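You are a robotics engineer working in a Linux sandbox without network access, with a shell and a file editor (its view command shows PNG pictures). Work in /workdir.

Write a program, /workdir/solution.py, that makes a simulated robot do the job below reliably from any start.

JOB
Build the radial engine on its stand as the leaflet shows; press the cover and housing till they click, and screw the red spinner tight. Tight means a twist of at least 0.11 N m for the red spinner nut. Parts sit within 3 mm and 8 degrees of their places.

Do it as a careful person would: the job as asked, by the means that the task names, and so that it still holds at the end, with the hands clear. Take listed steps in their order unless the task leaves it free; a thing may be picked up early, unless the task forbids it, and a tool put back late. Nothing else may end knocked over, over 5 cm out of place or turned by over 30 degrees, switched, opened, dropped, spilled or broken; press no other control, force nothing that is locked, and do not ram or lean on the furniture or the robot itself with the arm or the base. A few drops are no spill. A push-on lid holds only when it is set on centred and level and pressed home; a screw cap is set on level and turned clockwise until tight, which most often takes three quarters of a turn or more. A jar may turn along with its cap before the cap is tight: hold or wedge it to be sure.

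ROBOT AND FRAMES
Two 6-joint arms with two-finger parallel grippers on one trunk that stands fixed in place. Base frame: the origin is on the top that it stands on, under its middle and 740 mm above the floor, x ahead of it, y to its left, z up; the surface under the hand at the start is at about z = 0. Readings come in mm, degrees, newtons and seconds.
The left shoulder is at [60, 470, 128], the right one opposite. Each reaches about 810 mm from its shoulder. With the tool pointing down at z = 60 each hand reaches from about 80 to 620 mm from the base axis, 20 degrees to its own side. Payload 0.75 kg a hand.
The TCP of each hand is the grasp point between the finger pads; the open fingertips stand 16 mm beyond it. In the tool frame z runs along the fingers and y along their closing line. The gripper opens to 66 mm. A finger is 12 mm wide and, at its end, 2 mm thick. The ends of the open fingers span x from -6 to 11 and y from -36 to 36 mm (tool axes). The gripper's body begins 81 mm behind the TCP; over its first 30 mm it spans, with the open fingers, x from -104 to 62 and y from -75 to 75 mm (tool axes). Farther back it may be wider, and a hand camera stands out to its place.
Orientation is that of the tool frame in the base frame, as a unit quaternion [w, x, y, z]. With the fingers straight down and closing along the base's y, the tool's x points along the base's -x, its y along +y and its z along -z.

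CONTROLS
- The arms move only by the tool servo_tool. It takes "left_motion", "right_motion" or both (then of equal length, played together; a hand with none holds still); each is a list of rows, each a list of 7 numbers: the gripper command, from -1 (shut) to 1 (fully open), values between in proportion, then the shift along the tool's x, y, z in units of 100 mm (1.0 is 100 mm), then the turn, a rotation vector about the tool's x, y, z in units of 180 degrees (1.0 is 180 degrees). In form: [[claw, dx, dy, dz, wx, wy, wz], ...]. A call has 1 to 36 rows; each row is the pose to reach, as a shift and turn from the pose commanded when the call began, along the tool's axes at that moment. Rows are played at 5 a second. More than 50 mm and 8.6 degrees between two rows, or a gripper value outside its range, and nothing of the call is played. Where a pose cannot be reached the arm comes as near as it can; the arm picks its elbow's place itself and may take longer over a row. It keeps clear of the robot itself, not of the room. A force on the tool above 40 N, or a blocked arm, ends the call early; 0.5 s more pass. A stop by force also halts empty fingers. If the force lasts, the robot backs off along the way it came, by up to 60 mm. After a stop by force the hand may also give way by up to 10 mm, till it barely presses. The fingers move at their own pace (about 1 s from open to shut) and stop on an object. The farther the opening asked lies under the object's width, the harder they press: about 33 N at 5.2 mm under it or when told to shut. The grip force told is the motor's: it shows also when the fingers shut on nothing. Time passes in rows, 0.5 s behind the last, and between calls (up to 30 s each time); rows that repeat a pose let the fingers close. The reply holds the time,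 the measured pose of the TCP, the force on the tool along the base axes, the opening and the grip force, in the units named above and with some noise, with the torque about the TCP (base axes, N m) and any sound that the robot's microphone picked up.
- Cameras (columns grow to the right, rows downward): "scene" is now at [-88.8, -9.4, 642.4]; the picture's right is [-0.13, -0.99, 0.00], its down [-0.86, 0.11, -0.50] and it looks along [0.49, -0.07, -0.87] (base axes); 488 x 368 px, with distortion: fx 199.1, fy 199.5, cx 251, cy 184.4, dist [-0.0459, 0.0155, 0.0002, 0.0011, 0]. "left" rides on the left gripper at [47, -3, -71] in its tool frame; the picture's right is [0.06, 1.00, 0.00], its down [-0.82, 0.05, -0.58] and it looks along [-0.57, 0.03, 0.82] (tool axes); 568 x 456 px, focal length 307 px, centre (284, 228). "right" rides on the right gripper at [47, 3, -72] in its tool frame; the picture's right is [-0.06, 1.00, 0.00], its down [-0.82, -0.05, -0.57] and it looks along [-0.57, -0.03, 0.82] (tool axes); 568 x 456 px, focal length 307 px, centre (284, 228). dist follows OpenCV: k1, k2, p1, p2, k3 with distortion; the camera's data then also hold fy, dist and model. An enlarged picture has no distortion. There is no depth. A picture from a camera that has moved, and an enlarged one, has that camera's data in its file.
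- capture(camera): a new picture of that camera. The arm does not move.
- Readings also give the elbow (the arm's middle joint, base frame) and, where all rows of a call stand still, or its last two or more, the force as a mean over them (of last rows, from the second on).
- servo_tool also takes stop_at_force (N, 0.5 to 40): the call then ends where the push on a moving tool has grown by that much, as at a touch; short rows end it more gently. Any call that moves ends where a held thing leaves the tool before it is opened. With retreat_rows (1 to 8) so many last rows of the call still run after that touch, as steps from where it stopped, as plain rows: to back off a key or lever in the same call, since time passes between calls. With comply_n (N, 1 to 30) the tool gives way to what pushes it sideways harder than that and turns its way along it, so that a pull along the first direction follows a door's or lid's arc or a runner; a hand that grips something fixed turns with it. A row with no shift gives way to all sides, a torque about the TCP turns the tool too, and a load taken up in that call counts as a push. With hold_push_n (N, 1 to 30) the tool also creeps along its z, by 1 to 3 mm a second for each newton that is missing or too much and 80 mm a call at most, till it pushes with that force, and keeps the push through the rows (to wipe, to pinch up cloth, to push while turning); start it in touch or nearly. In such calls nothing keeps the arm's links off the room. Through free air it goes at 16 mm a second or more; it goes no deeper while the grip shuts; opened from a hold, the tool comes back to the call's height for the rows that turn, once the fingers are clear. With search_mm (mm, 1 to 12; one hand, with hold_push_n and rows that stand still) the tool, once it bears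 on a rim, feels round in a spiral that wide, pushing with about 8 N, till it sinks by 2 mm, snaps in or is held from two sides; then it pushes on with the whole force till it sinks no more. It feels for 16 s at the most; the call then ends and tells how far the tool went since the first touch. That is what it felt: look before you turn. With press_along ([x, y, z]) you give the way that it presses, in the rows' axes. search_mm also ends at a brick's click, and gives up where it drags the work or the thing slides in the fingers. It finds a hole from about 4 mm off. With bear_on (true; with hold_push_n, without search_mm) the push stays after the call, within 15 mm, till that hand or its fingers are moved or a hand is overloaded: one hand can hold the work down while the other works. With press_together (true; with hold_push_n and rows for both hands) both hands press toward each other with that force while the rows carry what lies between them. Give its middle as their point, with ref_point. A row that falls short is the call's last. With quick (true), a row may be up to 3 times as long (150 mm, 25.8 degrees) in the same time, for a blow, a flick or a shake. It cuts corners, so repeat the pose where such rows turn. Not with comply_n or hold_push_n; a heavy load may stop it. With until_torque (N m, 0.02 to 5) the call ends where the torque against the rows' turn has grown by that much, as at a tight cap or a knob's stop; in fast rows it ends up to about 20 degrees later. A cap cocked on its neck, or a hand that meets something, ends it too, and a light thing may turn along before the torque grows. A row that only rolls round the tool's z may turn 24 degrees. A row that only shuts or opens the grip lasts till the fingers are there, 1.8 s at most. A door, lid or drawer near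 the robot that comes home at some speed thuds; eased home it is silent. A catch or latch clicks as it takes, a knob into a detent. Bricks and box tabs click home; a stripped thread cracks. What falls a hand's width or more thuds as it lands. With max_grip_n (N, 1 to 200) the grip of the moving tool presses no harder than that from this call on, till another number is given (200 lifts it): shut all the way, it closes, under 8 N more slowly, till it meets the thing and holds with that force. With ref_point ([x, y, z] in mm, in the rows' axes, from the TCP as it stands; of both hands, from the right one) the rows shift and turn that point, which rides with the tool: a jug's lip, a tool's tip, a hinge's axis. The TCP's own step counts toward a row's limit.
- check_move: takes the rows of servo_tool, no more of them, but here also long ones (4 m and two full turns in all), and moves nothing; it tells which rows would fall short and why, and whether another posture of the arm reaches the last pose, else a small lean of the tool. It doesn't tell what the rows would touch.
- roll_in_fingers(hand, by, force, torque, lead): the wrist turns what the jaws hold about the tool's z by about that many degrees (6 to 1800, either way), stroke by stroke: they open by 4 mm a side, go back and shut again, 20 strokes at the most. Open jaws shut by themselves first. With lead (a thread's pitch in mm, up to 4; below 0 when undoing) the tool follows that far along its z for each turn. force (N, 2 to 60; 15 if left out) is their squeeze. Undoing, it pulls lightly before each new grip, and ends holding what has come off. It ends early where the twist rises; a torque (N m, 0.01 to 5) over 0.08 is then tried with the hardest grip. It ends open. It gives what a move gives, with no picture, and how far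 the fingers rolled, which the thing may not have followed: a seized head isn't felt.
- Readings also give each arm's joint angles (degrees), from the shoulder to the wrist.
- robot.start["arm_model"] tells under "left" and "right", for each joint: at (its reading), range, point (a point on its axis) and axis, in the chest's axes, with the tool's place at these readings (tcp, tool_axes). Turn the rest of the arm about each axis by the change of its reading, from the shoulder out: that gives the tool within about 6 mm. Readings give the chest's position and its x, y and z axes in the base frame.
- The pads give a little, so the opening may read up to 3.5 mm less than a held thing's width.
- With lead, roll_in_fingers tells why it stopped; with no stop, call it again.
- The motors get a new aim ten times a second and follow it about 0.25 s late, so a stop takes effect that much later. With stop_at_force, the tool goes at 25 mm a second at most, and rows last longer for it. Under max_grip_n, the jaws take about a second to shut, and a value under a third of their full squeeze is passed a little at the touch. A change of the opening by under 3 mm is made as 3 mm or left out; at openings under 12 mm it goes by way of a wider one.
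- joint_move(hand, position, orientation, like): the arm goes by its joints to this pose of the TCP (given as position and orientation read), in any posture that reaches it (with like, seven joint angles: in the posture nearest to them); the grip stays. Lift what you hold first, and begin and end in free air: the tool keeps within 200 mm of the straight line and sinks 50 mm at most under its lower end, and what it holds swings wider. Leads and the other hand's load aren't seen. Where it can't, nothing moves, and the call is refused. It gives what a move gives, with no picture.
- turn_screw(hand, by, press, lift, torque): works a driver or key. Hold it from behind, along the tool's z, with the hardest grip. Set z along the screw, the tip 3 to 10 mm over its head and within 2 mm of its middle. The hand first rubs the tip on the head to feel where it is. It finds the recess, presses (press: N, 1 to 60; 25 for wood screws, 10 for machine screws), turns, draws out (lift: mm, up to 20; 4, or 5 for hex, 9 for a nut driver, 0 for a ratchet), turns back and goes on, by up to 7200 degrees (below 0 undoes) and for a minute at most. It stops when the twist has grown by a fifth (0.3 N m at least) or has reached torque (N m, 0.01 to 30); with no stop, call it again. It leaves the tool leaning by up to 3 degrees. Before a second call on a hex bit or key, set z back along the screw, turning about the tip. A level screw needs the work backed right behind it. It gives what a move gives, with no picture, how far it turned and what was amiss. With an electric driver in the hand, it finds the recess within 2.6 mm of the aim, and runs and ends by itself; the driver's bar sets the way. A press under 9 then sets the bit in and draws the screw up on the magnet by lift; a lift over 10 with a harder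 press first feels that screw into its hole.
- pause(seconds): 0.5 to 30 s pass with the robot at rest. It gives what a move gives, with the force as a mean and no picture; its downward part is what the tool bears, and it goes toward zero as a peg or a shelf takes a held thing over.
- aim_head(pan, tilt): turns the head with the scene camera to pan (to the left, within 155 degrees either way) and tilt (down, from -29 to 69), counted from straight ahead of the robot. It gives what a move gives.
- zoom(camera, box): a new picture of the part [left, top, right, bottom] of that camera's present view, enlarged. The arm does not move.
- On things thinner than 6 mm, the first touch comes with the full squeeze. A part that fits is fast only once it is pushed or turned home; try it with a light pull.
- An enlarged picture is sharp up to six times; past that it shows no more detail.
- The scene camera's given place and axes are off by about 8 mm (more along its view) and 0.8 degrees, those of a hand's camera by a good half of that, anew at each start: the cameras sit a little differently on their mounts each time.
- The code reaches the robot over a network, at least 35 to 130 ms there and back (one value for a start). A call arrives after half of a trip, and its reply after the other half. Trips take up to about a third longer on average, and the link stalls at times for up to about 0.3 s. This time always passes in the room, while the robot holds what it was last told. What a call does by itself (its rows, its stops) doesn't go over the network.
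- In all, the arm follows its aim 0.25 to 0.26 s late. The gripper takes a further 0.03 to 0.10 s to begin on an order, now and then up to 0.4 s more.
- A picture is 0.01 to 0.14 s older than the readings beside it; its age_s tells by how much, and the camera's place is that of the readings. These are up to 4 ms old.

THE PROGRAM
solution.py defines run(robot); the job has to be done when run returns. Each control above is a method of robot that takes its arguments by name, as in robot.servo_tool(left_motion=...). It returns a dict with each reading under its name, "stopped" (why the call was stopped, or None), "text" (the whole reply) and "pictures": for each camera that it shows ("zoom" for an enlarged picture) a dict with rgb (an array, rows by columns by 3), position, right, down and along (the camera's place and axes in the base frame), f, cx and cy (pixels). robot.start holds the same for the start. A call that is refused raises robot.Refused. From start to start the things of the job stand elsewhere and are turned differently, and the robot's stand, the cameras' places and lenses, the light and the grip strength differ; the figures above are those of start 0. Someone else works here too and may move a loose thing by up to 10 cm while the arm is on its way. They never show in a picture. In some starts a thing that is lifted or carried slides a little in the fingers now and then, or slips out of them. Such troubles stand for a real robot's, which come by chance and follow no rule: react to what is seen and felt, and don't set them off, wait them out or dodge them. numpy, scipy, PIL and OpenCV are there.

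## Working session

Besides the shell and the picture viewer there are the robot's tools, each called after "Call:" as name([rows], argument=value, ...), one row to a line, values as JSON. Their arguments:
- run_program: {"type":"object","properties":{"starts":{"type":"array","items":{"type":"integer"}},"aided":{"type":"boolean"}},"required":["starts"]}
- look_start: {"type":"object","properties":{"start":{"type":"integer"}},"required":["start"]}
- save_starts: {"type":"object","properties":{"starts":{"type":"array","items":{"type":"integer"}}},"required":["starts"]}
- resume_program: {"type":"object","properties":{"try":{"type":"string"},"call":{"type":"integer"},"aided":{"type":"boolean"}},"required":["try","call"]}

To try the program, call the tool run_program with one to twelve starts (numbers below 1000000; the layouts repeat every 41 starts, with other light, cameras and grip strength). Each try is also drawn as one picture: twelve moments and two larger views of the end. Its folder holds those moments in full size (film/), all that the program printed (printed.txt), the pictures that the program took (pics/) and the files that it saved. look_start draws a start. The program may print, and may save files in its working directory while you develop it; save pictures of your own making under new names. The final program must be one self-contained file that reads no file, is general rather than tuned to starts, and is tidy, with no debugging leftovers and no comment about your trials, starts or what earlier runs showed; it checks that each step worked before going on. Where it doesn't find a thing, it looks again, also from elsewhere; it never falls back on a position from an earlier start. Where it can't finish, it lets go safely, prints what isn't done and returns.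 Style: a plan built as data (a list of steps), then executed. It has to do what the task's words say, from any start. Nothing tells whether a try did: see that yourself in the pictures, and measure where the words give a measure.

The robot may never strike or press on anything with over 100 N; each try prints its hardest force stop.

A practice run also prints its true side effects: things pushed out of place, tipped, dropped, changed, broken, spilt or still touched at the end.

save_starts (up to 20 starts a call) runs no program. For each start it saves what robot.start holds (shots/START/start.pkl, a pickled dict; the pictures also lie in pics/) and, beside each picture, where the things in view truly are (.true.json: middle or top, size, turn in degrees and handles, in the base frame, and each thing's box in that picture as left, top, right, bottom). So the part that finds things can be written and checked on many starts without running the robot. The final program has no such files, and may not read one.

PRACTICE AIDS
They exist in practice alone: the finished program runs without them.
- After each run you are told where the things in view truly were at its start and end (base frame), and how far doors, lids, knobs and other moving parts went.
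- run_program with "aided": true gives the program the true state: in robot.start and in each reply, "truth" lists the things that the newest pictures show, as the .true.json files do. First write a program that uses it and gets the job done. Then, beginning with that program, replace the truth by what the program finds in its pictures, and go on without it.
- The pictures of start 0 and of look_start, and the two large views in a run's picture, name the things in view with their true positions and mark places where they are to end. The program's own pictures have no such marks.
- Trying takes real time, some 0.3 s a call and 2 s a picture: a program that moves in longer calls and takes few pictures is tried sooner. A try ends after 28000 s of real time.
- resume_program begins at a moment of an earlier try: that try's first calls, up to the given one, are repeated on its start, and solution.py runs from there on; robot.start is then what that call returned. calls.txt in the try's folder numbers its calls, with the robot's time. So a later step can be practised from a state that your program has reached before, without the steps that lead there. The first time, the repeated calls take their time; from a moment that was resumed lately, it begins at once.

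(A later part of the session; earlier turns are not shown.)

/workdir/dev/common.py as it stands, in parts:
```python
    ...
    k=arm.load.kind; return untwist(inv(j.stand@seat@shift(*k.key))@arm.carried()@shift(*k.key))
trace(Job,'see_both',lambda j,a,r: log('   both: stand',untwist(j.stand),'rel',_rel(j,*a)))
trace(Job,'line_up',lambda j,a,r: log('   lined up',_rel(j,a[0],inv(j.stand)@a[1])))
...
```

```bash
cd /workdir && sed -n "/STEP fit cylinder 7/,/STEP set the cover/p" runs/040_start140/log.txt | cut -c1-170 | grep -v '       true\|^\[[0-9]*\]        [a-z]\|home_in\|see_load\|locate' | sed 's/both: stand//' | awk '/see_engine/{s=$NF; next} /held/{h=$0; sub(/.*held/,"",h); next} /rel/{printf "%s %s H%s\n",$0,s,h; next} {print}' | sed 's/  */ /g' | head -48;  sed -n "/STEP fit cylinder 7/,/STEP set the cover/p" runs/040_start140/log.txt | cut -c1-170 | grep -v '       true\|^\[[0-9]*\]        [a-z]\|home_in\|see_load\|locate' | sed 's/both: stand//' | awk '/see_engine/{s=$NF; next} /held/{h=$0; sub(/.*held/,"",h); next} /rel/{printf "%s %s H%s\n",$0,s,h; next} {print}' | sed 's/  */ /g' | tail -14
```

```text
[267] STEP fit cylinder 7 t 264.5 real 589
[267] CHOOSE cylinder [451.56 457.25 5. 0. 0. 130.05] seat -103 left grasp 180 18
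[270] CHOOSE cylinder [456.6 458.61 2.75 -7.4 3.96 118.71] seat -103 left grasp 180 18
[273] CHOOSE cylinder [456.99 458.11 1.55 -7.04 3.82 118.79] seat -103 left grasp 180 18
[279] grip (0,) 20.2
[290] [364.91 21. 0.7 0.11 1.06 -0.18] rel [ 1.31 -0.91 31.35 -0.07 0.21 0.2 ] 0.56 H [ -2.55 0.1 3.14 -30.31 -1.98 177.03] 20.2
[298] lined up [ 0.07 -0.12 2.42 0.01 0.04 -0.3 ]
[299] sink [6.4] [ 1.7 -2.9 5.8] load z 66.4
[304] [366.02 22.69 0.36 1.08 0.52 -0.21] rel [-0.25 0.12 31.86 -1.27 -0.54 -0.27] 0.47 H [ -2.52 0.24 3.23 -30.53 -3.43 176.82] 20.2
[306] lined up [ 0.31 0.06 4.61 0.23 -0.56 0.18]
[307] sink [8.6] [ 2.1 -1. 7.3] load z 67.0
[312] [366.53 22.46 0.14 1.02 0.21 -0.11] rel [-0.11 -0.05 32.51 -0.67 -0.02 -0.16] 0.52 H [ -2.46 0.26 3.22 -30.82 -3.69 176.74] 20.2
[318] lined up [0.51 0.03 3.86 0.19 0.05 0.1 ]
[319] sink [7.9] [-5.6 7.4 5.5] load z 66.7
[324] [366.69 22.59 0.49 1. -0.09 0.02] rel [-0.59 0.03 31.84 -0.32 0.54 -0.33] 0.54 H [ -2.42 0.28 3.25 -31.27 -3.95 176.6 ] 20.2
[328] lined up [-0.02 0.23 3.78 0.08 -0.43 -0.07]
[329] sink [7.8] [-5.7 8.4 4.7] load z 66.7
[334] [365.63 22.14 -0.21 0.77 0.42 -0.22] rel [-0.33 0.17 30.88 0.17 0.33 0.05] 0.48 H [ -2.37 0.29 3.24 -31.72 -4.01 176.52] 20.2
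[344] lined up [ 0.18 0.29 4.75 0.19 -0.18 0.27]
[345] sink [8.7] [-6.1 7.3 5. ] load z 66.7
[350] [366.1 22.91 0.53 1. 0.66 -0.06] rel [ 0.49 -0.69 32.09 -0.21 0.21 -0.26] 0.47 H [ -2.34 0.33 3.26 -32.02 -4.46 176.39] 20.2
[358] lined up [ 0.61 0.23 4.26 0.31 -0.22 -0.11]
[359] sink [8.3] [-0.2 0. 8. ] load z 66.6
[364] [367.16 22.02 0.72 0.62 -0.45 -0.04] rel [-0.44 0.05 31.58 -1.21 0.87 0.22] 0.50 H [ -2.21 0.36 3.27 -32.85 -4.71 176.18] 20.2
[368] lined up [ 0.09 0.21 3.75 0.34 -0.27 -0.21]
[369] sink [7.8] [-2.3 2.3 5.8] load z 67.0
[374] [365.39 20.8 -0.18 -0.48 1.06 -0.18] rel [-0.02 0.05 31.32 0.74 1.54 0.33] 0.50 H [ -2.31 0.37 3.34 -33.05 -5.07 176.1 ] 20.2
[378] lined up [ 0.53 0.08 3.88 0.37 -0.09 -0.29]
[379] sink [7.9] [-5.8 8.6 4. ] load z 67.4
[384] [365.98 22.56 0.7 1.01 0.32 -0.09] rel [-0.67 -0.54 31.93 -0.61 -1.3 -0.12] 0.49 H [ -2.15 0.41 3.31 -33.64 -5.28 175.95] 20.2
[394] lined up [-0.15 0.19 3.88 0.24 -0.13 -0.11]
[395] sink [7.9] [ 3.3 -4.4 8.3] load z 66.9
[400] [365.53 20.95 -0.04 -0.19 1.03 -0.22] rel [ 0.08 0.05 31.23 0.58 1.5 0.05] 0.52 H [ -2.1 0.41 3.28 -33.99 -5.27 175.87] 20.2
[402] lined up [ 0.35 -0.01 3.11 -0.09 -0.15 0.2 ]
[403] sink [7.1] [ 3.4 -5. 7.9] load z 67.5
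[404] Trouble: the cylinder does not find its way in.
[404] failed: fit cylinder 7
[404] STEP recover t 388.4 real 922
[412] sink [9.7] [-1.1 1.8 6.8] load z 5.7
[414] grip (30.2,) 29.4
[416] put down cylinder [235.99 113.28 5. 0. 0. 39.79]
[428] found all stand [365.7 20.46 0. 0. 0. 0.23]
[428] STEP fit cylinder 7 t 409.6 real 981
[428] CHOOSE cylinder [235.22 112.52 5. 0. 0. 40.09] seat -103 left grasp 180 18
[431] CHOOSE cylinder [236.08 113.61 3.89 0.65 -1.43 39.69] seat -103 left grasp 180 18
[435] grip (0,) 20.2
[446] [366.07 22.46 0.46 1.03 0.08 0.02] rel [ 0.8 -0.41 31.09 0.1 -1.12 0.44] 0.53 H [ -1.96 -0.04 2.27 -31.07 -0.31 177.01] 20.2
[452] lined up [ 0.45 0.27 3.78 0.51 -0.22 0.22]
[726] CHOOSE cylinder [236.48 112.83 5. 0. 0. 60.04] seat -103 left grasp 180 18
[729] CHOOSE cylinder [236.94 113.93 5.33 0.22 -0.6 59.55] seat -103 left grasp 180 18
[733] grip (0,) 20.2
[744] [364.84 20.8 0.16 -0.36 1.11 -0.11] rel [ 0.18 -0.26 31.42 0.96 0.56 0.83] 0.51 H [ -1.77 -0.06 3.78 -29.15 -0.4 177.07] 20.2
[746] lined up [ 0.34 0.46 3.6 0.27 -0.17 -0.16]
[747] sink [7.6] [ 0.2 -1.2 5.4] load z 67.4
[752] [365.48 22.13 2.21 0.87 0.21 0.27] rel [-0.24 0.72 30.29 -0.65 -1.25 -0.29] 0.53 H [ -1.72 -0.08 3.77 -29.47 -0.3 177.06] 20.2
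[758] lined up [ 0.54 0.25 3.55 0.18 -0.1 -0.18]
[759] sink [7.6] [-8.1 9.6 1.1] load z 65.2
[762] [365.28 20.81 0.54 0.59 -0.15 0.35] rel [ 0.19 0.12 -0.2 -0.41 -0.2 0.06] 0.74 H [ -1.89 -0.07 3.79 -28.72 -0.27 177.31] 20.2
[764] grip (30.2,) 30.4
[768] see_seat cylinder 0.71
[768] seat [ 0.67 0.3 -0.79 -0.04 -0.46 0.31]
[768] STEP set the cover on t 714.9 real 1655
```

```bash
cd /workdir && wc -l src/*.py && cat mk.sh && cat src/h_job.py
```

```text
   94 src/a_poses.py
   90 src/b_shapes.py
   65 src/c_models.py
  192 src/d_match.py
  222 src/e_arm.py
  100 src/f_parts.py
   84 src/g_survey.py
  538 src/h_job.py
   42 src/y_plan.py
 1427 total
#!/bin/bash
cd /workdir; cat src/[a-y]_*.py dev/common.py "$@" > solution.py
# ---------------------------------------------------------------- the job

AWKWARD = 16    # a cost above which a part is put down somewhere handier first
TIGHT = .115    # N m that the spinner has to take, in three strokes


class Job:
    """What is known of the bench, and the steps of the work."""

    def __init__(self, robot):
        self.robot = robot
        self.arms = [Arm(robot, side) for side in ('left', 'right')]
        self.busy = list(self.arms)
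        self.stand = self.scene_mount = self.aimed_at = None
        self.tilts = cycle((56, 52, 60))
        self.loose, self.fitted, self.doubted = [], [], []
        self.remodel()

    def remodel(self):
        """Puts the model of the engine together; parts that can turn or rise only hide things."""
        self.engine = STAND
        for part in self.fitted:
            shape = part.kind.plain.at(part.pose)
            self.engine += shape if part.kind in (CYLINDER, COVER, HOUSING) else shape.blind()
        self.engine_points = self.engine.points()

    def on_engine(self, kind):
        return [part for part in self.fitted if part.kind is kind]

    def free_seats(self, kind):
        return [seat for seat in kind.seats if all(apart(seat, part.pose) > 5 for part in self.on_engine(kind))]

    def missing(self, kind):
        return len(kind.seats) - sum(part.kind is kind for part in self.loose + self.fitted)

    def latched(self):
        return sum(arm.heard['snap'] + arm.heard['click'] - arm.heard['pop'] for arm in self.arms)

    # ------------------------------------------------------------ getting about

    def travel(self, arm, T):
        """Goes to a pose, high enough on the way for the hand and its load to clear everything."""
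        self.park(but=arm)
        self.busy = [arm]
        goal, miss = arm.joints_for(T)
        if miss > 14:
            raise Trouble(f'the {arm.side} arm does not reach there')
        postures = np.linspace(arm.q, goal, 16)
        path = arm.tips(postures)
        reach, drop = (arm.load.kind.radius, arm.load.kind.hold[2] + 3) if arm.load else (0, 0)
        need = np.full(len(path), 95.)
        if self.stand is not None:
            points = apply(self.stand, self.engine_points)
            distance = np.linalg.norm(points[:, :2] - path[:, None, :2, 3], axis=2)
            above = np.select([distance < 55 + reach, distance < 160], [28, -20], -999)
            need = np.maximum(need, (points[:, 2] + above).max(1))
        need = np.max([need, np.r_[need[1:], 0], np.r_[0, need[:-1]]], 0) + drop
        path[:, 2, 3] = np.maximum(path[:, 2, 3], need)
        if not arm.follow([*arm.joints_for(path, postures)[0], postures[-1]]):
            raise Trouble(f'the {arm.side} arm stopped on its way')

    def park(self, but=None):
        for arm in [arm for arm in self.busy if arm is not but]:
            self.busy = [arm]
            arm.relax()
            self.travel(arm, shift(260, 600 * arm.sign, 260) @ turn('z', 180 + 30 * arm.sign) @ DOWN)
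            self.busy = []

    def home_in(self, arm, T, tolerance=1.5):
        """Repeats the stroke to a pose, and corrects it, until it ends close enough."""
        for count in range(1, 6):
            arm.trim += arm.stroke(arm.joints_for(T, arm.q)[0]) * max(1 / count, .5)
            arm.trim = np.clip(arm.trim, SAG - 2, SAG + 2)
            if apart(arm.tips(), T) < tolerance:
                break

    # ------------------------------------------------------------ looking

    def collect(self, picture, cover):
        """Adds the loose parts in a picture to those that are known."""
        cover += (self.engine + LEAFLET).at(inv(picture.camera) @ self.stand)
        for kind in KINDS:
            if self.missing(kind) > 0:
                known = sum((part.seen_from(picture.camera) for part in self.loose), cover)
                self.loose += find_parts(picture, kind, known)[:self.missing(kind)]

    def survey(self):
        """Looks over the bench with the scene camera. The stand, level on the board, shows how that camera sits."""
        self.park()
        picture = panorama(self.robot, next(self.tilts))
        if self.stand is None:
            seen = find_stand(picture)
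            self.stand = levelled(picture.camera @ seen, 0)
            self.scene_mount = inv(picture.camera) @ self.stand @ inv(seen)
        picture.camera = picture.camera @ self.scene_mount
        rough = picture.sweep(self.engine, inv(picture.camera) @ levelled(self.stand, 0), range(-21, 22, 3), 110, blur=5)[1]
        share, seen = match([picture], self.engine, rough, (2, 2, 5, 1, 1, 2), (20, 20, 20, 2, 2, 9))
        if share > FAIR:
            self.stand = levelled(picture.camera @ seen, 0)
        self.loose = []
        self.collect(picture, sum((part.seen_from(picture.camera) for part in self.doubted[-1:]), NOTHING))

    def hunt(self):
        """Looks with the hand cameras for parts that are still missing."""
        spots = [(x, side * y, 0) for x, y in ((120, 60), (-90, 110), (100, 330), (-140, 330)) for side in (1, -1)]
        for spot in [part.middle() for part in self.doubted[-1:]] + list(apply(self.stand, spots)):
            if all(self.missing(kind) <= 0 for kind in KINDS):
                break
            arm = self.arms[int(spot[1] < self.stand[1, 3])]
            self.travel(arm, arm.viewpoint(spot, 250))
            picture = arm.look()[0]
            picture.camera = arm.camera()
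            self.collect(picture, arm.own_fingers())
        self.doubted = []

    def calibrate(self, side):
        """Finds out how the hand's camera sits, and how the readings are off, from several views of the stand."""
        arm = next(arm for arm in self.arms if arm.side == side)
        self.travel(arm, shift(270, 250 * arm.sign, 170) @ turn('z', 180 - 45 * arm.sign) @ DOWN)
        pictures, shape, given = arm.look((apply(arm.tips(), [0, 0, -5]), 32)), fingers(arm.width), inv(arm.mount)
        seen = pictures[0].search(shape, given, (6, 4, 6, .4, .4, .4), blurs=(13, 13, 9, 9, 5, 5, 3, 3))[1]
        arm.rough_mount = arm.mount = inv(refine(pictures, shape, seen, (6, 6, 6, .4, .4, .4), prior=given)[1])
        arm.sightings = []
        for distance, way, slant in ((230, 0, 10), (220, -80, 0), (200, -140, 0), (200, 0, 30), (190, 40, 10), (220, 100, 0)):
            self.travel(arm, arm.viewpoint(apply(self.stand, [0, 0, 55]), distance, way * arm.sign, slant))
            pictures, cover = arm.look(), arm.own_fingers()
            seen = pictures[0].slide(STAND, inv(arm.camera()) @ self.stand, 70, cover, 5)[1]
            share, seen = match(pictures, STAND, seen, (3, 3, 6, 3, 3, 4), (20, 20, 20, 9, 9, 9), cover)
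            if share > FAIR:
                arm.calibrate(seen, self.stand)
        if len(arm.sightings) < 4:
            raise Trouble(f'the {side} hand does not see the stand')

    def sight(self, arm, pictures, kind, T, spread, enough=FAIR):
        """Where a part is that is thought to be near T, or None."""
        cover = arm.own_fingers() + self.engine.at(inv(arm.camera()) @ self.stand)
        share, seen = match(pictures, kind.shape, inv(arm.camera()) @ T, spread, (9, 9, 9, 5, 5, 9), cover)
        return arm.camera() @ seen if share > enough else None

    def locate(self, arm, part):
        """Takes a close look at a loose part."""
        kind = part.kind
        angles = {1: (-7, 0, 7, 173, 180, 187), 2: (-6, -3, 0, 3, 6), 4: range(0, 90, 6)}.get(kind.ways, (-8, 0, 8))
        for way in (None, 50):
            if way is not None:
                self.travel(arm, arm.viewpoint(part.middle(), 160, way))
            pictures, given = arm.look((part.middle(), min(kind.radius, 50) + 20)), inv(arm.camera()) @ part.pose
            rough = arm.camera() @ pictures[0].sweep(kind.shape, given, angles, 42, arm.own_fingers())[1]
            found = self.sight(arm, pictures, kind, rough, (2, 2, 3, *kind.rock, 7))
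            if found is not None:
                part.pose = found
                return
        self.doubted.append(part)
        raise Trouble(f'the {kind.name} is not where it was')

    def see_load(self, arm, pictures):
        """Brings the pose of the part in the fingers up to date."""
        kind = arm.load.kind
        if not arm.holding():
            raise Trouble(f'the {kind.name} is not in the fingers')
        found = self.sight(arm, pictures, kind, arm.carried(), (2, 1.5, 2, 3, 5, 4), POOR)
        if found is None:
            raise Trouble(f'the {kind.name} is not held properly')
        arm.load.pose = inv(arm.tips()) @ found

    def see_engine(self, arm, pictures, *others):
        """Brings the pose of the stand up to date, as this arm sees it; other parts may be in the way."""
        cover = arm.own_fingers() + sum((part.seen_from(arm.camera()) for part in others), NOTHING)
        given, spread, give = inv(arm.camera()) @ levelled(self.stand, 0), (2, 2, 2, .7, .7, 1), (5, 5, 3, .5, .5, 3)
        share, seen = match(pictures, self.engine, given, spread, give, cover, tries=3)
        if share < FAIR:
            given = inv(arm.camera()) @ levelled(arm.camera() @ pictures[0].sweep(
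                self.engine, given, range(-12, 13, 3), 70, cover, 5)[1], 0)
            share, seen = max((share, seen), match(pictures, self.engine, given, spread, give, cover), key=first)
        if share < POOR:
            raise Trouble('the stand cannot be made out')
        self.stand = arm.camera() @ seen

    def see_both(self, arm, seat):
        """Looks at the part in the fingers and at the engine under it."""
        kind = arm.load.kind
        pictures = arm.look((apply(arm.carried(), np.add(kind.key, [0, 0, 4])), 28 if kind.radius < 35 else 60))
        self.see_load(arm, pictures)
        self.see_engine(arm, pictures, Part(kind, arm.carried()))

    def see_seat(self, arm, kind, seat):
        """The pose of a part that is in its place or near it, in the stand's frame, or None."""
        pictures = arm.look((apply(self.stand @ seat, kind.middle), min(kind.radius, 50) + 15))
        self.see_engine(arm, pictures, Part(kind, self.stand @ seat))
        found = self.sight(arm, pictures, kind, self.stand @ seat, (1, 1, 2, 2, 2, 3))
        return None if found is None else inv(self.stand) @ found

    def see_propeller(self, arm):
        """By how much the propeller on the engine is turned out of its place."""
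        pictures, part = arm.look(), self.on_engine(PROPELLER)[0]
        self.fitted.remove(part)
        self.remodel()
        try:
            self.see_engine(arm, pictures, Part(PROPELLER, self.stand @ part.pose))
            rough = pictures[0].sweep(PROPELLER.shape, inv(arm.camera()) @ self.stand @ part.pose,
                                      range(0, 180, 2), 3, arm.own_fingers())[1]
            found = self.sight(arm, pictures, PROPELLER, arm.camera() @ rough, (1, 1, 1, 1, 1, 2))
            if found is None:
                raise Trouble('the propeller cannot be made out')
            part.pose = up(part.pose[2, 3]) @ turn('z', heading(inv(self.stand) @ found))
        finally:
            self.fitted.append(part)
            self.remodel()
        return (heading(inv(PROPELLER.seats[0]) @ part.pose) + 90) % 180 - 90

    # ------------------------------------------------------------ choosing

    def obstacles(self, but=None):
        return np.concatenate([apply(self.stand, self.engine_points), apply(self.stand, BACKDROP)]
                              + [part.points() for part in self.loose if part is not but])

    def pick_costs(self, arm, kind, wanted, obstacles):
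        """How awkward it is to take a part, or to put it down, with the fingertips at these poses."""
        at = off_the_board(wanted, kind.width + 12)
        return (arm.strain(at) + arm.strain(up(50) @ at) + np.linalg.norm((at - wanted)[:, :3, 3], axis=1) ** 2 / 4
                + shortfall(clearance(at, obstacles, kind.width, kind.width + 10), 5) + (lean(at @ DOWN) / 25) ** 2)

    def seat_costs(self, arm, kind, at, points=None):
        """How awkward it is to fit a part with the fingertips at these poses."""
        points = self.engine_points if points is None else points
        room = clearance(at, apply(self.stand, points), kind.width, kind.width + 3)
        outside = np.linalg.norm((at @ arm.mount - self.stand)[:, :2, 3], axis=1)
        return (arm.strain(at) + arm.strain(up(kind.depth + 18) @ at) / 2 + shortfall(room, 2.5)
                + (lean(at @ DOWN) / max(*kind.tilts, 1.3)) ** 2 + np.minimum(outside / 80, 1.3) ** 4)

    def costs(self, kind, parts, seats):
        """The costs of picking (by part, arm and grasp) and of fitting (by place, arm and grasp)."""
        picks = [[self.pick_costs(arm, kind, part.grasps(), self.obstacles(but=part)) for arm in self.arms] for part in parts]
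        places = [[self.seat_costs(arm, kind, self.stand @ seat @ kind.grasps).reshape(kind.ways, -1).min(0)
                   for arm in self.arms] for seat in seats]
        return np.array(picks), np.tile(places, kind.ways)

    def choose(self, kind, parts, seats, kept=None):
        """The part to take next, its place, and the arm and grasp for it."""
        picks, places = self.costs(kind, parts, seats)
        costs = picks[:, None] + np.minimum(places, AWKWARD + np.minimum(places, 50) / 25)
        if kept:
            costs[..., kept[0], kept[1]] -= 2
        best = costs.min((2, 3))
        i, j = min(zip(*linear_sum_assignment(np.minimum(best, 30))), key=lambda pair: best[pair])
        way = np.unravel_index(costs[i, j].argmin(), costs[i, j].shape)
        if picks[i][way] > 100:
            raise Trouble(f'no hand gets at the {kind.name}')
        return parts[i], seats[j], way

    def parking_place(self, arm):
        """A free place on the board where this arm can put its load down, and from where it is easy to fit."""
        kind, obstacles, found = arm.load.kind, self.obstacles(), []
        spins = np.array([turn('z', a) for a in range(0, 360, 20)])
        for x, y in [(x, y) for y in (90, -90, 140, -140, 190, -190, 0, 240, -240, 300, -300) for x in (-130, -70, -10, 50)]:
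            poses = levelled(self.stand, BOARD) @ shift(x, y, 0) @ spins
            costs = self.pick_costs(arm, kind, poses @ inv(arm.load.pose), obstacles)
            for k in np.argsort(costs)[:2 if kind.ways < 4 else 1]:
                gap = cKDTree(obstacles[:, :2]).query(apply(poses[k], kind.points)[:, :2])[0].min()
                if gap > 12 and costs[k] < 50:
                    picks, places = self.costs(kind, [Part(kind, poses[k])], self.free_seats(kind))
                    found.append((costs[k] + 2 * (picks + places).min() + 100 / gap, poses[k]))
            if found and min(found, key=first)[0] < AWKWARD:
                break
        if not found:
            raise Trouble(f'there is no place to put the {kind.name} down')
        return min(found, key=first)[1]

    # ------------------------------------------------------------ handling

    def pick(self, kind):
        """Takes a loose part and lifts it; gives the arm, and the place that it is meant for."""
        parts = [part for part in self.loose if part.kind is kind]
        if not parts:
            raise Trouble(f'no loose {kind.name} is in sight')
        part, seat, way = self.choose(kind, parts, self.free_seats(kind))
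        for _ in range(3):
            arm, grasp, kept = self.arms[way[0]], part.grasps()[way[1]], way
            room = clearance(grasp, self.obstacles(but=part), kind.width, kind.width)
            arm.opening = kind.width + np.clip(2 * room - 8, 8, 18)
            self.travel(arm, up(50) @ grasp)
            self.locate(arm, part)
            way = self.choose(kind, [part], [seat], kept)[2]
            if way == kept and np.abs(untwist(inv(grasp) @ part.grasps()[way[1]])).max() < 9:
                break
        at = off_the_board(part.grasps()[kept[1]], arm.opening)
        self.home_in(arm, up(max(kind.height - kind.hold[2], 12) + 4) @ at)
        arm.step(at)
        if apart(arm.tips(), at) > 5:
            raise Trouble(f'the fingers do not get round the {kind.name}')
        arm.load = Part(kind, inv(arm.tips()) @ part.pose)
        self.loose.remove(part)
        arm.grip(0)
        arm.rise(12)
        arm.step(up(55) @ at)
        self.see_load(arm, arm.look((apply(arm.carried(), kind.middle), min(kind.radius, 50) + 8)))
        return arm, seat

    def let_go(self, arm):
        """Opens the fingers a little and draws them up out of the way."""
        arm.relax()
        arm.grip(max(arm.opening, arm.width + 10))
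        arm.load = None
        for _ in range(2):
            arm.rise(22)

    def put_down(self, arm):
        place, kind = self.parking_place(arm), arm.load.kind
        at = place @ inv(arm.load.pose)
        self.travel(arm, up(35) @ at)
        self.home_in(arm, up(8) @ at, 2)
        arm.sink(arm.carried()[2, 3] - BOARD + 1.5)
        self.loose.append(Part(kind, levelled(arm.carried(), BOARD)))
        self.let_go(arm)

    def line_up(self, arm, mouth):
        """Stops the load just above the mouth of its place, so that sinking brings it onto the mouth."""
        kind, goal, aside = arm.load.kind, mouth @ inv(arm.load.pose), np.zeros(3)
        for count in range(12):
            missing = arm.stroke(arm.swung(arm.joints_for(shift(*aside) @ goal, arm.q)[0], goal[2, 3] + 4))
            landing = arm.tips(arm.swung(arm.q, goal[2, 3])) @ arm.load.pose
            off = (apply(landing, kind.key) - apply(mouth, kind.key)) * [1, 1, 0]
            if np.linalg.norm(off) < kind.slack * (1 + count / 10):
                break
            if count:
                aside -= .5 * off
            else:
                arm.trim += .7 * missing

    def off_seat(self, arm, seat):
        """How far the load is from its place, sideways and upward."""
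        key = arm.load.kind.key
        x, y, z = apply(inv(self.stand @ seat) @ arm.carried(), key) - key
        return np.hypot(x, y), z

    def slides_home(self, arm, seat):
        """Follows the load down into its place, if it has slipped in; tells whether it got there."""
        kind = arm.load.kind
        if self.off_seat(arm, seat)[1] > kind.depth - min(2.2, .2 * kind.depth):
            return False
        for beyond, left in ((1.5, 0), (3.5, .4), (6, .6)):
            arm.step(up(kind.proud - beyond) @ self.stand @ seat @ inv(arm.load.pose))
            self.see_both(arm, seat)
            aside, above = self.off_seat(arm, seat)
            if aside > 2.2 or above < kind.proud + max(1.6, left * (kind.depth - kind.proud)):
                return aside <= 2.2
        return False

    def takes_thread(self, arm, seat):
        """Turns the spinner on the stud; tells whether that drew it down."""
        before = arm.tips()[2, 3]
        arm.roll(arm.room_to_roll(), 10, until_torque=.2)
        drawn = before - arm.tips()[2, 3]
        self.see_both(arm, seat)
        aside, above = self.off_seat(arm, seat)
        return aside < 1.5 and (drawn > .6 or above < 5.2)

    def insert(self, arm, seat, limit):
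        """Lowers the load onto the mouth of its place, again and again, until it goes in."""
        kind = arm.load.kind
        goes_in = self.takes_thread if kind is SPINNER else self.slides_home
        for attempt in range(10):
            if kind is SPINNER:
                seats = self.stand @ seat @ kind.turns
                wound = arm.spin * arm.joints_for(seats @ inv(arm.load.pose))[0][:, 5]
                seat = seat @ kind.turns[np.abs(wound + 145).argmin()]
            if attempt == 0 or kind is SPINNER:
                self.travel(arm, self.stand @ seat @ up(kind.depth + 25) @ inv(arm.load.pose))
            self.home_in(arm, self.stand @ seat @ up(kind.depth + 10) @ inv(arm.load.pose))
            self.see_both(arm, seat)
            if self.seat_costs(arm, kind, (self.stand @ seat @ inv(arm.load.pose))[None])[0] > limit:
                raise Trouble(f'the {kind.name} has turned in the fingers')
            aside = turn('z', 137 * attempt)[:2, 0] * .9 * kind.slack * np.sqrt(max(attempt - 1, 0))
            self.line_up(arm, self.stand @ seat @ shift(*aside, kind.depth))
            arm.sink(self.off_seat(arm, seat)[1] - kind.depth + 4)
            if goes_in(arm, seat):
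                return seat
            arm.rise(kind.depth + 6 - self.off_seat(arm, seat)[1])
        raise Trouble(f'the {kind.name} does not find its way in')

    # ------------------------------------------------------------ the steps

    def fit(self, kind, count):
        """Sees to it that so many parts of a kind are in their places."""
        for patience in (1, 1.3, 1.7, 2.2):
            if len(self.on_engine(kind)) >= count:
                return
            arm, seat = self.pick(kind)
            seats = np.array([other @ spin for other in self.free_seats(kind) for spin in kind.turns])
            costs = self.seat_costs(arm, kind, self.stand @ seats @ inv(arm.load.pose))
            costs -= 4 * (np.linalg.norm((seats - seat)[:, :3, 3], axis=1) < 1)
            if costs.min() > patience * AWKWARD:
                self.put_down(arm)
                continue
            self.aimed_at = Part(kind, seats[costs.argmin()])
            seat = self.insert(arm, self.aimed_at.pose, (patience + .6) * AWKWARD)
            self.let_go(arm)
            if not self.check(arm, kind, seat):
                raise Trouble(f'the {kind.name} has not stayed in its place')
        if len(self.on_engine(kind)) < count:
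            raise Trouble(f'the {kind.name} is not in its place')

    def check(self, arm, kind, seat):
        """Tells whether a part is in its place or near it, and notes it as fitted or as loose."""
        self.aimed_at = None
        for way in (None, 0, 70):
            if way is not None:
                self.travel(arm, arm.viewpoint(apply(self.stand @ seat, kind.middle), 170, way, 10))
            found = self.see_seat(arm, kind, seat)
            if found is not None:
                off = inv(seat) @ found
                proud = kind.depth if kind is SPINNER else kind.proud
                if np.hypot(*off[:2, 3]) < 2.5 and off[2, 3] < proud + 2.8 and lean(off) < 7:
                    self.fitted.append(Part(kind, seat))
                    self.remodel()
                    return True
        if found is not None:
            self.loose.append(Part(kind, self.stand @ found))
        return found is not None

    def reach_round(self, part, grasps, opening):
        """Brings open fingers down round a part of the engine, in the handiest of these ways; gives the arm."""
        others = sum((p.kind.plain.at(p.pose) for p in self.fitted if p is not part), STAND).points()
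        costs = np.array([self.seat_costs(arm, part.kind, self.stand @ part.pose @ grasps, others) for arm in self.arms])
        a, g = np.unravel_index((costs - [[arm in self.busy] for arm in self.arms]).argmin(), costs.shape)
        arm, top = self.arms[a], self.engine_points[:, 2].max()
        arm.opening = opening
        self.travel(arm, levelled(self.stand, top + 30 - (part.pose @ grasps[g])[2, 3]) @ part.pose @ grasps[g])
        self.see_engine(arm, arm.look())
        self.home_in(arm, up(12) @ self.stand @ part.pose @ grasps[g])
        arm.step(self.stand @ part.pose @ grasps[g])
        return arm

    def press(self, kind):
        """Presses on a part with both fingertips, a little harder each time, until every catch so far has clicked."""
        catches = sum(part.kind.proud > 0 for part in self.fitted)
        if self.latched() < catches:
            arm = self.reach_round(self.on_engine(kind)[0], kind.grasps, kind.width + 12)
            for force in (10, 16, 22, 27, 30, 30):
                arm.push(force)
                if self.latched() >= catches:
                    break
            self.let_go(arm)
        if self.latched() < catches:
            raise Trouble(f'the {kind.name} has not clicked')

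    def regrip(self, arm, height):
        """Winds the open hand back and takes the spinner anew; gives the friction in the wrist."""
        seat, frictions = self.on_engine(SPINNER)[0].pose, []
        arm.grip(SPINNER.width + 20)
        for part in (3, 2, 1):
            arm.roll(arm.room_to_roll(-1) / part, 22)
            frictions.append(abs(arm.torque))
        at = self.stand @ seat @ up(height) @ SPINNER.grasps[0]
        at = at @ inv(TIPS) @ turn('z', heading(inv(at) @ arm.tips())) @ TIPS
        if apart(arm.tips(), at) > 1.6:
            self.home_in(arm, at)
        arm.grip(0)
        if not arm.holding(SPINNER):
            raise Trouble('the fingers have missed the spinner')
        return frictions

    def spinner_height(self, arm, guess):
        """How far the spinner still is above its place."""
        part = self.on_engine(SPINNER)[0]
        self.fitted.remove(part)
        self.remodel()
        try:
            found = self.see_seat(arm, SPINNER, part.pose @ up(guess))
        finally:
            self.fitted.append(part)
            self.remodel()
        if found is None:
            raise Trouble('the spinner cannot be made out')
        return found[2, 3] - part.pose[2, 3]

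    def screw(self):
        """Runs the spinner down and turns it tight; a push all the while keeps the catches shut."""
        arm = self.reach_round(self.on_engine(SPINNER)[0], up(4) @ SPINNER.grasps, SPINNER.width + 20)
        height, frictions, twists = self.spinner_height(arm, 4), [], []
        for _ in range(8):
            if height < .45:
                break
            frictions += self.regrip(arm, height)
            arm.roll(min(arm.room_to_roll(), height * 290), 12, hold_push_n=5, until_torque=.13)
            arm.relax()
            arm.grip(SPINNER.width + 20)
            height = self.spinner_height(arm, max(height - 1.1, 0))
        for _ in range(4):
            frictions += self.regrip(arm, 1)
            arm.push(9)
            start = arm.tips()[2, 3]
            while arm.room_to_roll() > 25 and arm.tips()[2, 3] > start - 3:
                free = arm.roll(25, 3.2, hold_push_n=9, until_torque=.3)
                twists.append(abs(arm.torque) - np.median(frictions) if free else .3)
                if len(twists) > 2 and sorted(twists)[-3] > TIGHT:
                    print(f'The spinner took {sorted(twists)[-2]:.2f} N m.')
                    return self.let_go(arm)
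            arm.relax()
        raise Trouble('the spinner does not get tight')

    def square_propeller(self):
        """Turns the propeller back into its place, if it has turned along with the spinner."""
        seat = PROPELLER.seats[0]
        blades = np.array([turn('z', side) @ shift(72, 0, -3) @ turn('z', way) @ turn('y', tilt) @ DOWN
                           for side in (0, 180) for way in (0, 180) for tilt in (-15, 0, 15)])
        for count in range(5):
            arm = (self.busy or self.arms)[0]
            self.travel(arm, arm.viewpoint(apply(self.stand, seat[:3, 3]), 210, 0, 5))
            angle = self.see_propeller(arm)
            if abs(angle) < 3.5 + count / 2:
                return
            if count < 4:
                step = np.clip(angle, -45, 45) + np.sign(angle) * (4 + count / 2)
                arm = self.reach_round(self.on_engine(PROPELLER)[0], blades, 46)
                start = inv(self.stand) @ arm.tips()
                arc = self.stand @ np.array([turn('z', a) @ start for a in np.linspace(0, -step, 6)[1:]])
                arm.follow(arm.joints_for(arc, np.tile(arm.q, (5, 1)))[0], pace=10)
                arm.grip(26)
                self.let_go(arm)
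        raise Trouble('the propeller does not stay in its place')

    def recover(self):
        """Frees the hands after a step has gone wrong, and looks afresh."""
        for arm in list(self.busy):
            arm.relax()
            if arm.load and arm.holding():
                arm.rise(30)
                self.put_down(arm)
            else:
                self.let_go(arm)
        self.survey()
        if self.aimed_at and self.missing(self.aimed_at.kind) > 0:
            self.check(self.arms[0], self.aimed_at.kind, self.aimed_at.pose)
        if all(arm.sightings for arm in self.arms):
            self.hunt()
```

```bash
cd /workdir && cat src/a_poses.py src/e_arm.py src/y_plan.py
```

```text
"""Builds the radial engine.

Lengths are in mm and angles in degrees; a pose is a 4 x 4 matrix. Parts are found with the scene camera,
and then located closely by fitting wire models to the edges in the hand cameras' pictures. Each arm first
calibrates itself on its fingertips and on the stand, and homes in on a place by repeating the same stroke.
"""
import re
from collections import Counter
from dataclasses import dataclass
from itertools import cycle, islice

import cv2
import numpy as np
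from scipy.optimize import least_squares, linear_sum_assignment
from scipy.spatial import cKDTree
from scipy.spatial.transform import Rotation


class Trouble(Exception):
    """A step did not work out."""


# ---------------------------------------------------------------- poses

def unit(v):
    return v / np.maximum(np.linalg.norm(v, axis=-1, keepdims=True), 1e-9)


def pose(R=None, p=(0, 0, 0)):
    T = np.eye(4)
    if R is not None:
        T[:3, :3] = R
    T[:3, 3] = p
    return T


def shift(*p):
    return pose(p=p)


def up(height):
    return shift(0, 0, height)


def twist(x):
    """The pose of three shifts and a rotation vector."""
    return pose(cv2.Rodrigues(np.radians(np.array(x[3:], float)))[0], x[:3])


def untwist(T):
    return np.r_[T[:3, 3], Rotation.from_matrix(T[:3, :3]).as_rotvec(degrees=True)]


def turn(axis, angle):
    return twist(np.eye(6)[3 + 'xyz'.index(axis)] * angle)


def inv(T):
    return np.linalg.inv(T)


def apply(T, points):
    return np.asarray(points, float) @ T[:3, :3].T + T[:3, 3]


def squared_up(axes):
    u, _, vt = np.linalg.svd(np.array(axes, float).T)
    return u @ vt


def heading(T):
    return np.degrees(np.arctan2(T[..., 1, 0] - T[..., 0, 1], T[..., 0, 0] + T[..., 1, 1]))


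def lean(T):
    return np.degrees(np.arccos(np.clip(T[..., 2, 2], -1, 1)))


def levelled(T, z):
    return shift(*T[:2, 3], z) @ turn('z', heading(T))


def apart(A, B):
    return np.linalg.norm(A[:3, 3] - B[:3, 3])


def first(items):
    return items[0]


def pairs(items):
    return zip(items[:-1], items[1:])


# ---------------------------------------------------------------- the arms

TIPS = shift(3.5, 0, 16)
DOWN = turn('x', 180)
JOINTS = [0, 1, 3, 4, 5, 6]
SAG = np.array([0, -.7, -.2, 0, 0, 0])
SHOULDER = np.eye(6)[1]
RUN_UP = np.array([.9, -2.4, -1.4, .9, 1.3, 1])


def reading(reply, side):
    w, x, y, z = reply[side + '_orientation']
    return pose(Rotation.from_quat([x, y, z, w]).as_matrix(), reply[side + '_position'])


def enlarge(robot, camera, whole, point, radius):
    """An enlarged picture round a point that is given in the camera's frame."""
    half = whole.size / whole.size[1] * np.clip(radius * whole.f / point[2], whole.size[1] / 12, whole.size[1] / 2.2)
    centre = np.clip(whole.project(point), half + .1, whole.size - half - .1)
    return Picture(robot.zoom(camera=camera, box=np.r_[centre - half, centre + half].tolist())['pictures']['zoom'])


class Arm:
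    """One arm. Its poses are those of the fingertips; q holds the joint angles as the motors read them."""

    def __init__(self, robot, side):
        self.robot, self.side, self.sign = robot, side, 1 if side == 'left' else -1
        model, chest = robot.start['arm_model'][side], np.array(robot.start['chest position'])
        self.zero = np.array(model['at'])[JOINTS]
        self.low, self.high = np.array(model['range'])[JOINTS].T
        self.points = np.array(model['point'])[JOINTS] + chest
        self.axes = unit(np.array(model['axis'])[JOINTS])
        self.hinges = np.zeros((6, 4, 4))
        self.hinges[:, :3, :3] = np.cross(np.eye(3), self.axes[:, None])
        self.hinges[:, :3, 3] = np.cross(self.points, self.axes)
        self.tool = pose(squared_up(model['tool_axes']), model['tcp'] + chest)
        self.bias, self.base, self.sightings = np.zeros(6), np.zeros(3), []
        self.spin = np.sign(self.axes[5] @ self.tool[:3, 2])
        self.heard, self.load = Counter(), None
        self.read(robot.start)
        self.mount = inv(reading(robot.start, side) @ TIPS) @ Picture(robot.start['pictures'][side]).camera
        self.rough_mount = self.mount
        self.opening, self.trim = 66., SAG.copy()
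        self.aim = self.forward(self.q + SAG)

    def forward(self, q, jacobian=False):
        angles = np.radians(q - self.zero)[..., None, None]
        turns = np.eye(4) + np.sin(angles) * self.hinges + (1 - np.cos(angles)) * (self.hinges @ self.hinges)
        links = [np.eye(4)]
        for k in range(6):
            links.append(links[-1] @ turns[..., k, :, :])
        T = links[-1] @ self.tool
        if not jacobian:
            return T
        links = np.stack(links[1:], -3)[..., :3, :]
        axes = (links[..., :3] @ self.axes[..., None])[..., 0]
        points = (links[..., :3] @ self.points[..., None])[..., 0] + links[..., 3]
        return T, np.concatenate([np.cross(axes, T[..., None, :3, 3] - points), axes], -1)

    def inverse(self, T, q, low=-np.inf, high=np.inf, lever=200):
        """Joint angles near q for poses of the tool, and by how much they miss them; turns count on a lever."""
        for _ in range(20):
            now, J = self.forward(q, True)
            J[..., 3:] *= lever
            turning = np.cross(now[..., :3, :3], T[..., :3, :3], axis=-2).sum(-1) / 2
            miss = np.concatenate([(T - now)[..., :3, 3], lever * turning], -1)
            for _ in range(2):
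                step = np.degrees(np.linalg.solve(J @ J.swapaxes(-1, -2) + 20 * np.eye(6), J @ miss[..., None]))[..., 0]
                J = J * ~((q <= low) & (step < 0) | (q >= high) & (step > 0))[..., None]
            last, q = q, np.clip(q + step * 25 / np.maximum(np.abs(step).max(-1, keepdims=True), 25), low, high)
            if np.abs(q - last).max() < .002:
                break
        return q, np.linalg.norm(miss, axis=-1)

    def tips(self, q=None):
        return shift(*self.base) @ self.forward((self.q if q is None else q) + self.bias) @ TIPS

    def camera(self):
        return self.tips() @ self.mount

    def joints_for(self, T, near=None):
        """The usual postures for poses (or those near a given one), and how far the tool has to lean to get there."""
        T = shift(*-self.base) @ T @ inv(TIPS)
        if near is None:
            x, y = np.moveaxis(T[..., :2, 3] - 200 * T[..., :2, 2] - self.points[0, :2], -1, 0)
            near = np.zeros(x.shape + (6,)) + [0, 10, 80, 0, 90, 0]
            near[..., 0] = np.degrees(np.arctan2(y, x)) * self.axes[0, 2]
            near[..., 5] = heading(inv(self.forward(near)) @ T) * self.spin
            near = near - self.bias
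        low = np.maximum(self.low + 3, [-180, -180, 20, -180, 12, -180])
        limits = low + self.bias, self.high - 3 + self.bias
        q = self.inverse(T, near + self.bias, *limits)[0]
        q, miss = self.inverse(T, q, *limits, lever=30)
        return q - self.bias, 2 * miss

    def strain(self, T):
        """How awkward poses are for this arm: about 0 for easy ones, 50 or more for those out of reach."""
        q, miss = self.joints_for(T)
        room = np.minimum(q - self.low, self.high - q).min(-1)
        lacks = [(50 - q[..., 2]) / 12, (40 - q[..., 4]) / 12, (np.abs(q[..., 3]) - 25) / 25, (16 - room) / 4]
        return (np.maximum(lacks, 0) ** 2).sum(0) + (miss / 1.2) ** 2

    def viewpoint(self, point, distance, way=0, slant=0):
        """A pose from which the camera sees a point, slanted as far as the arm needs to reach it."""
        x, y = point[:2] - self.points[0, :2]
        sight = apply(self.mount, unit(np.array([0, -.25, 1])) * distance)
        poses = np.array([shift(*point) @ turn('z', np.degrees(np.arctan2(y, x))) @ turn('y', -slant - more)
                          @ turn('z', 180 + way) @ DOWN @ shift(*-sight) for more in range(0, 40, 4)])
        return poses[np.argmin(self.strain(poses) + .3 * np.arange(len(poses)))]

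    def read(self, reply):
        self.q = self.inverse(reading(reply, self.side), np.array(reply[self.side + '_joint angles'])[JOINTS])[0]
        self.width = reply[self.side + '_grip_width']
        self.torque = reply[self.side + '_moment'][2]
        self.reply = reply
        self.heard.update(re.findall(r'\w+', ' '.join(re.findall('heard:(.*)', reply.get('text') or ''))))

    def send(self, aims, **options):
        """Plays commanded poses of the tool; tells whether all of them were played."""
        for k in range(0, len(aims), 36):
            rows = np.array([np.r_[self.opening / 33 - 1, untwist(inv(self.aim) @ aim) / np.repeat([100, 180], 3)]
                             for aim in aims[k:k + 36]])
            self.read(self.robot.servo_tool(**{self.side + '_motion': rows.tolist()}, **options))
            self.aim = aims[k:k + 36][-1]
            if self.reply['stopped'] or 'out of reach' in self.reply['text']:
                self.aim = self.forward(self.q)
                return False
        return True

    def wish(self):
        """The posture that the arm was last told to take."""
        return self.inverse(self.aim, self.q)[0] - self.trim

    def follow(self, postures, pace=36.):
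        """Goes through postures at an even pace."""
        path = np.array([self.wish(), *postures]) + self.trim
        path = np.concatenate([np.linspace(a, b, 8, endpoint=False) for a, b in pairs(path)] + [path[-1:]])
        steps = np.array([untwist(inv(a) @ b) for a, b in pairs(self.forward(path))])
        rows = np.maximum(np.linalg.norm(steps[:, :3], axis=1) / pace, np.linalg.norm(steps[:, 3:], axis=1) / 7.5)
        rows = np.r_[0, np.cumsum(rows + 1e-6)]
        at = np.linspace(0, rows[-1], int(rows[-1]) + 2)[1:]
        return self.send(self.forward(np.transpose([np.interp(at, rows, joint) for joint in path.T])))

    def glide(self, q):
        """A smooth move to a posture nearby; gives what is still missing."""
        self.aim = self.forward(q + self.trim)
        x, y, z, w = Rotation.from_matrix(self.aim[:3, :3]).as_quat()
        self.read(self.robot.joint_move(hand=self.side, position=self.aim[:3, 3].tolist(), orientation=[w, x, y, z],
                                        like=np.insert(q, 2, 0).tolist()))
        return q - self.q

    def step(self, T):
        return self.glide(self.joints_for(T, self.q)[0])

    def stroke(self, q):
        """Comes down on a posture so that every joint runs through its friction, always the same way."""
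        self.glide(q + RUN_UP)
        return self.glide(q)

    def swung(self, q, z):
        """The posture in which the shoulder alone has brought the fingertips to a height."""
        for _ in range(2):
            here, below = self.tips(np.array([q, q + SHOULDER]))[:, 2, 3]
            q = q + SHOULDER * (z - here) / (below - here)
        return q

    def sink(self, depth):
        """Goes on down by the shoulder alone, so that the other joints stay put in their friction."""
        self.glide(self.swung(self.wish(), self.tips(self.wish())[2, 3] - depth))

    def rise(self, height):
        """Goes up by the shoulder alone, by at least about this height."""
        self.glide(self.swung(self.wish(), self.tips()[2, 3] + height) - 2 * SHOULDER)

    def relax(self):
        self.glide(self.q)

    def roll(self, angle, pace, **options):
        """Turns the wrist clockwise, as seen from above; tells whether it got all the way."""
        angles = np.linspace(0, angle, int(abs(angle) / pace) + 2)[1:]
        return self.send([self.aim @ turn('z', a) for a in angles], **options)

    def room_to_roll(self, way=1):
        return way * (160 - way * self.spin * self.q[5])

    def push(self, force):
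        self.send([self.aim] * 9, hold_push_n=force, press_along=(-self.tips()[2, :3]).tolist())

    def grip(self, opening, **options):
        self.opening = min(opening, 66)
        return self.send([self.aim] * 3, **options)

    def look(self, *spots):
        """A whole picture, and an enlarged one for each spot (a point and a radius round it)."""
        pictures = [Picture(self.robot.capture(camera=self.side)['pictures'][self.side])]
        for point, radius in spots:
            pictures.append(enlarge(self.robot, self.side, pictures[0], apply(inv(self.camera()), point), radius))
        return pictures

    def own_fingers(self):
        return fingers(self.width).at(inv(self.mount))

    def holding(self, kind=None):
        return abs(self.width + 1.5 - (kind or self.load.kind).width) < 3.5

    def carried(self):
        """The pose of the part in the fingers."""
        return self.tips() @ self.load.pose

    def calibrate(self, seen, stand):
        """Takes one more sighting of the stand and works out by how much the readings are off."""
        self.sightings.append((self.q, seen))

        def misfit(x):
            self.bias, self.base, self.mount = x[:6], x[6:9], twist(x[9:]) @ self.rough_mount
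            misses = [untwist(inv(stand) @ self.tips(q) @ self.mount @ T) for q, T in self.sightings]
            return np.r_[(misses / np.repeat([.4, .12], 3)).ravel(),
                         x / [2, 1.5, 1.5, 3, 3, 3, 10, 10, 3, .3, .2, .4, .4, .4, .4]]
        start = np.r_[self.bias, self.base, untwist(self.mount @ inv(self.rough_mount))]
        misfit(start + least_squares(lambda change: misfit(start + change), np.zeros(15), loss='soft_l1').x)


# ---------------------------------------------------------------- the plan

PLAN = [
    ('find the stand and the parts', Job.survey),
    ('calibrate the right arm', Job.calibrate, 'right'),
    ('calibrate the left arm', Job.calibrate, 'left'),
    ('look for hidden parts', Job.hunt),
    *[(f'fit cylinder {n}', Job.fit, CYLINDER, n) for n in range(1, 8)],
    ('set the cover on', Job.fit, COVER, 1),
    ('press the cover till it clicks', Job.press, COVER),
    *[(f'fit gear {n}', Job.fit, GEAR, n) for n in range(1, 5)],
    ('set the housing on', Job.fit, HOUSING, 1),
    ('press the housing till it clicks', Job.press, HOUSING),
    ('put the propeller on', Job.fit, PROPELLER, 1),
    ('start the spinner on its thread', Job.fit, SPINNER, 1),
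    ('screw the spinner tight', Job.screw),
    ('make sure that both catches still hold', Job.press, HOUSING),
    ('set the propeller straight', Job.square_propeller),
    ('take the hands away', Job.park),
]


def succeeds(job, action, *arguments):
    try:
        action(job, *arguments)
    except (Trouble, job.robot.Refused) as trouble:
        print(f'Trouble: {trouble}.')
        return False
    return True


def run(robot):
    job = Job(robot)
    for k, (_, *step) in enumerate(PLAN):
        for _ in range(6):
            if succeeds(job, *step):
                break
            succeeds(job, Job.recover)
        else:
            print('Not done:', '; '.join(name for name, *_ in PLAN[k:]))
            return
    print('The engine is built.')
```

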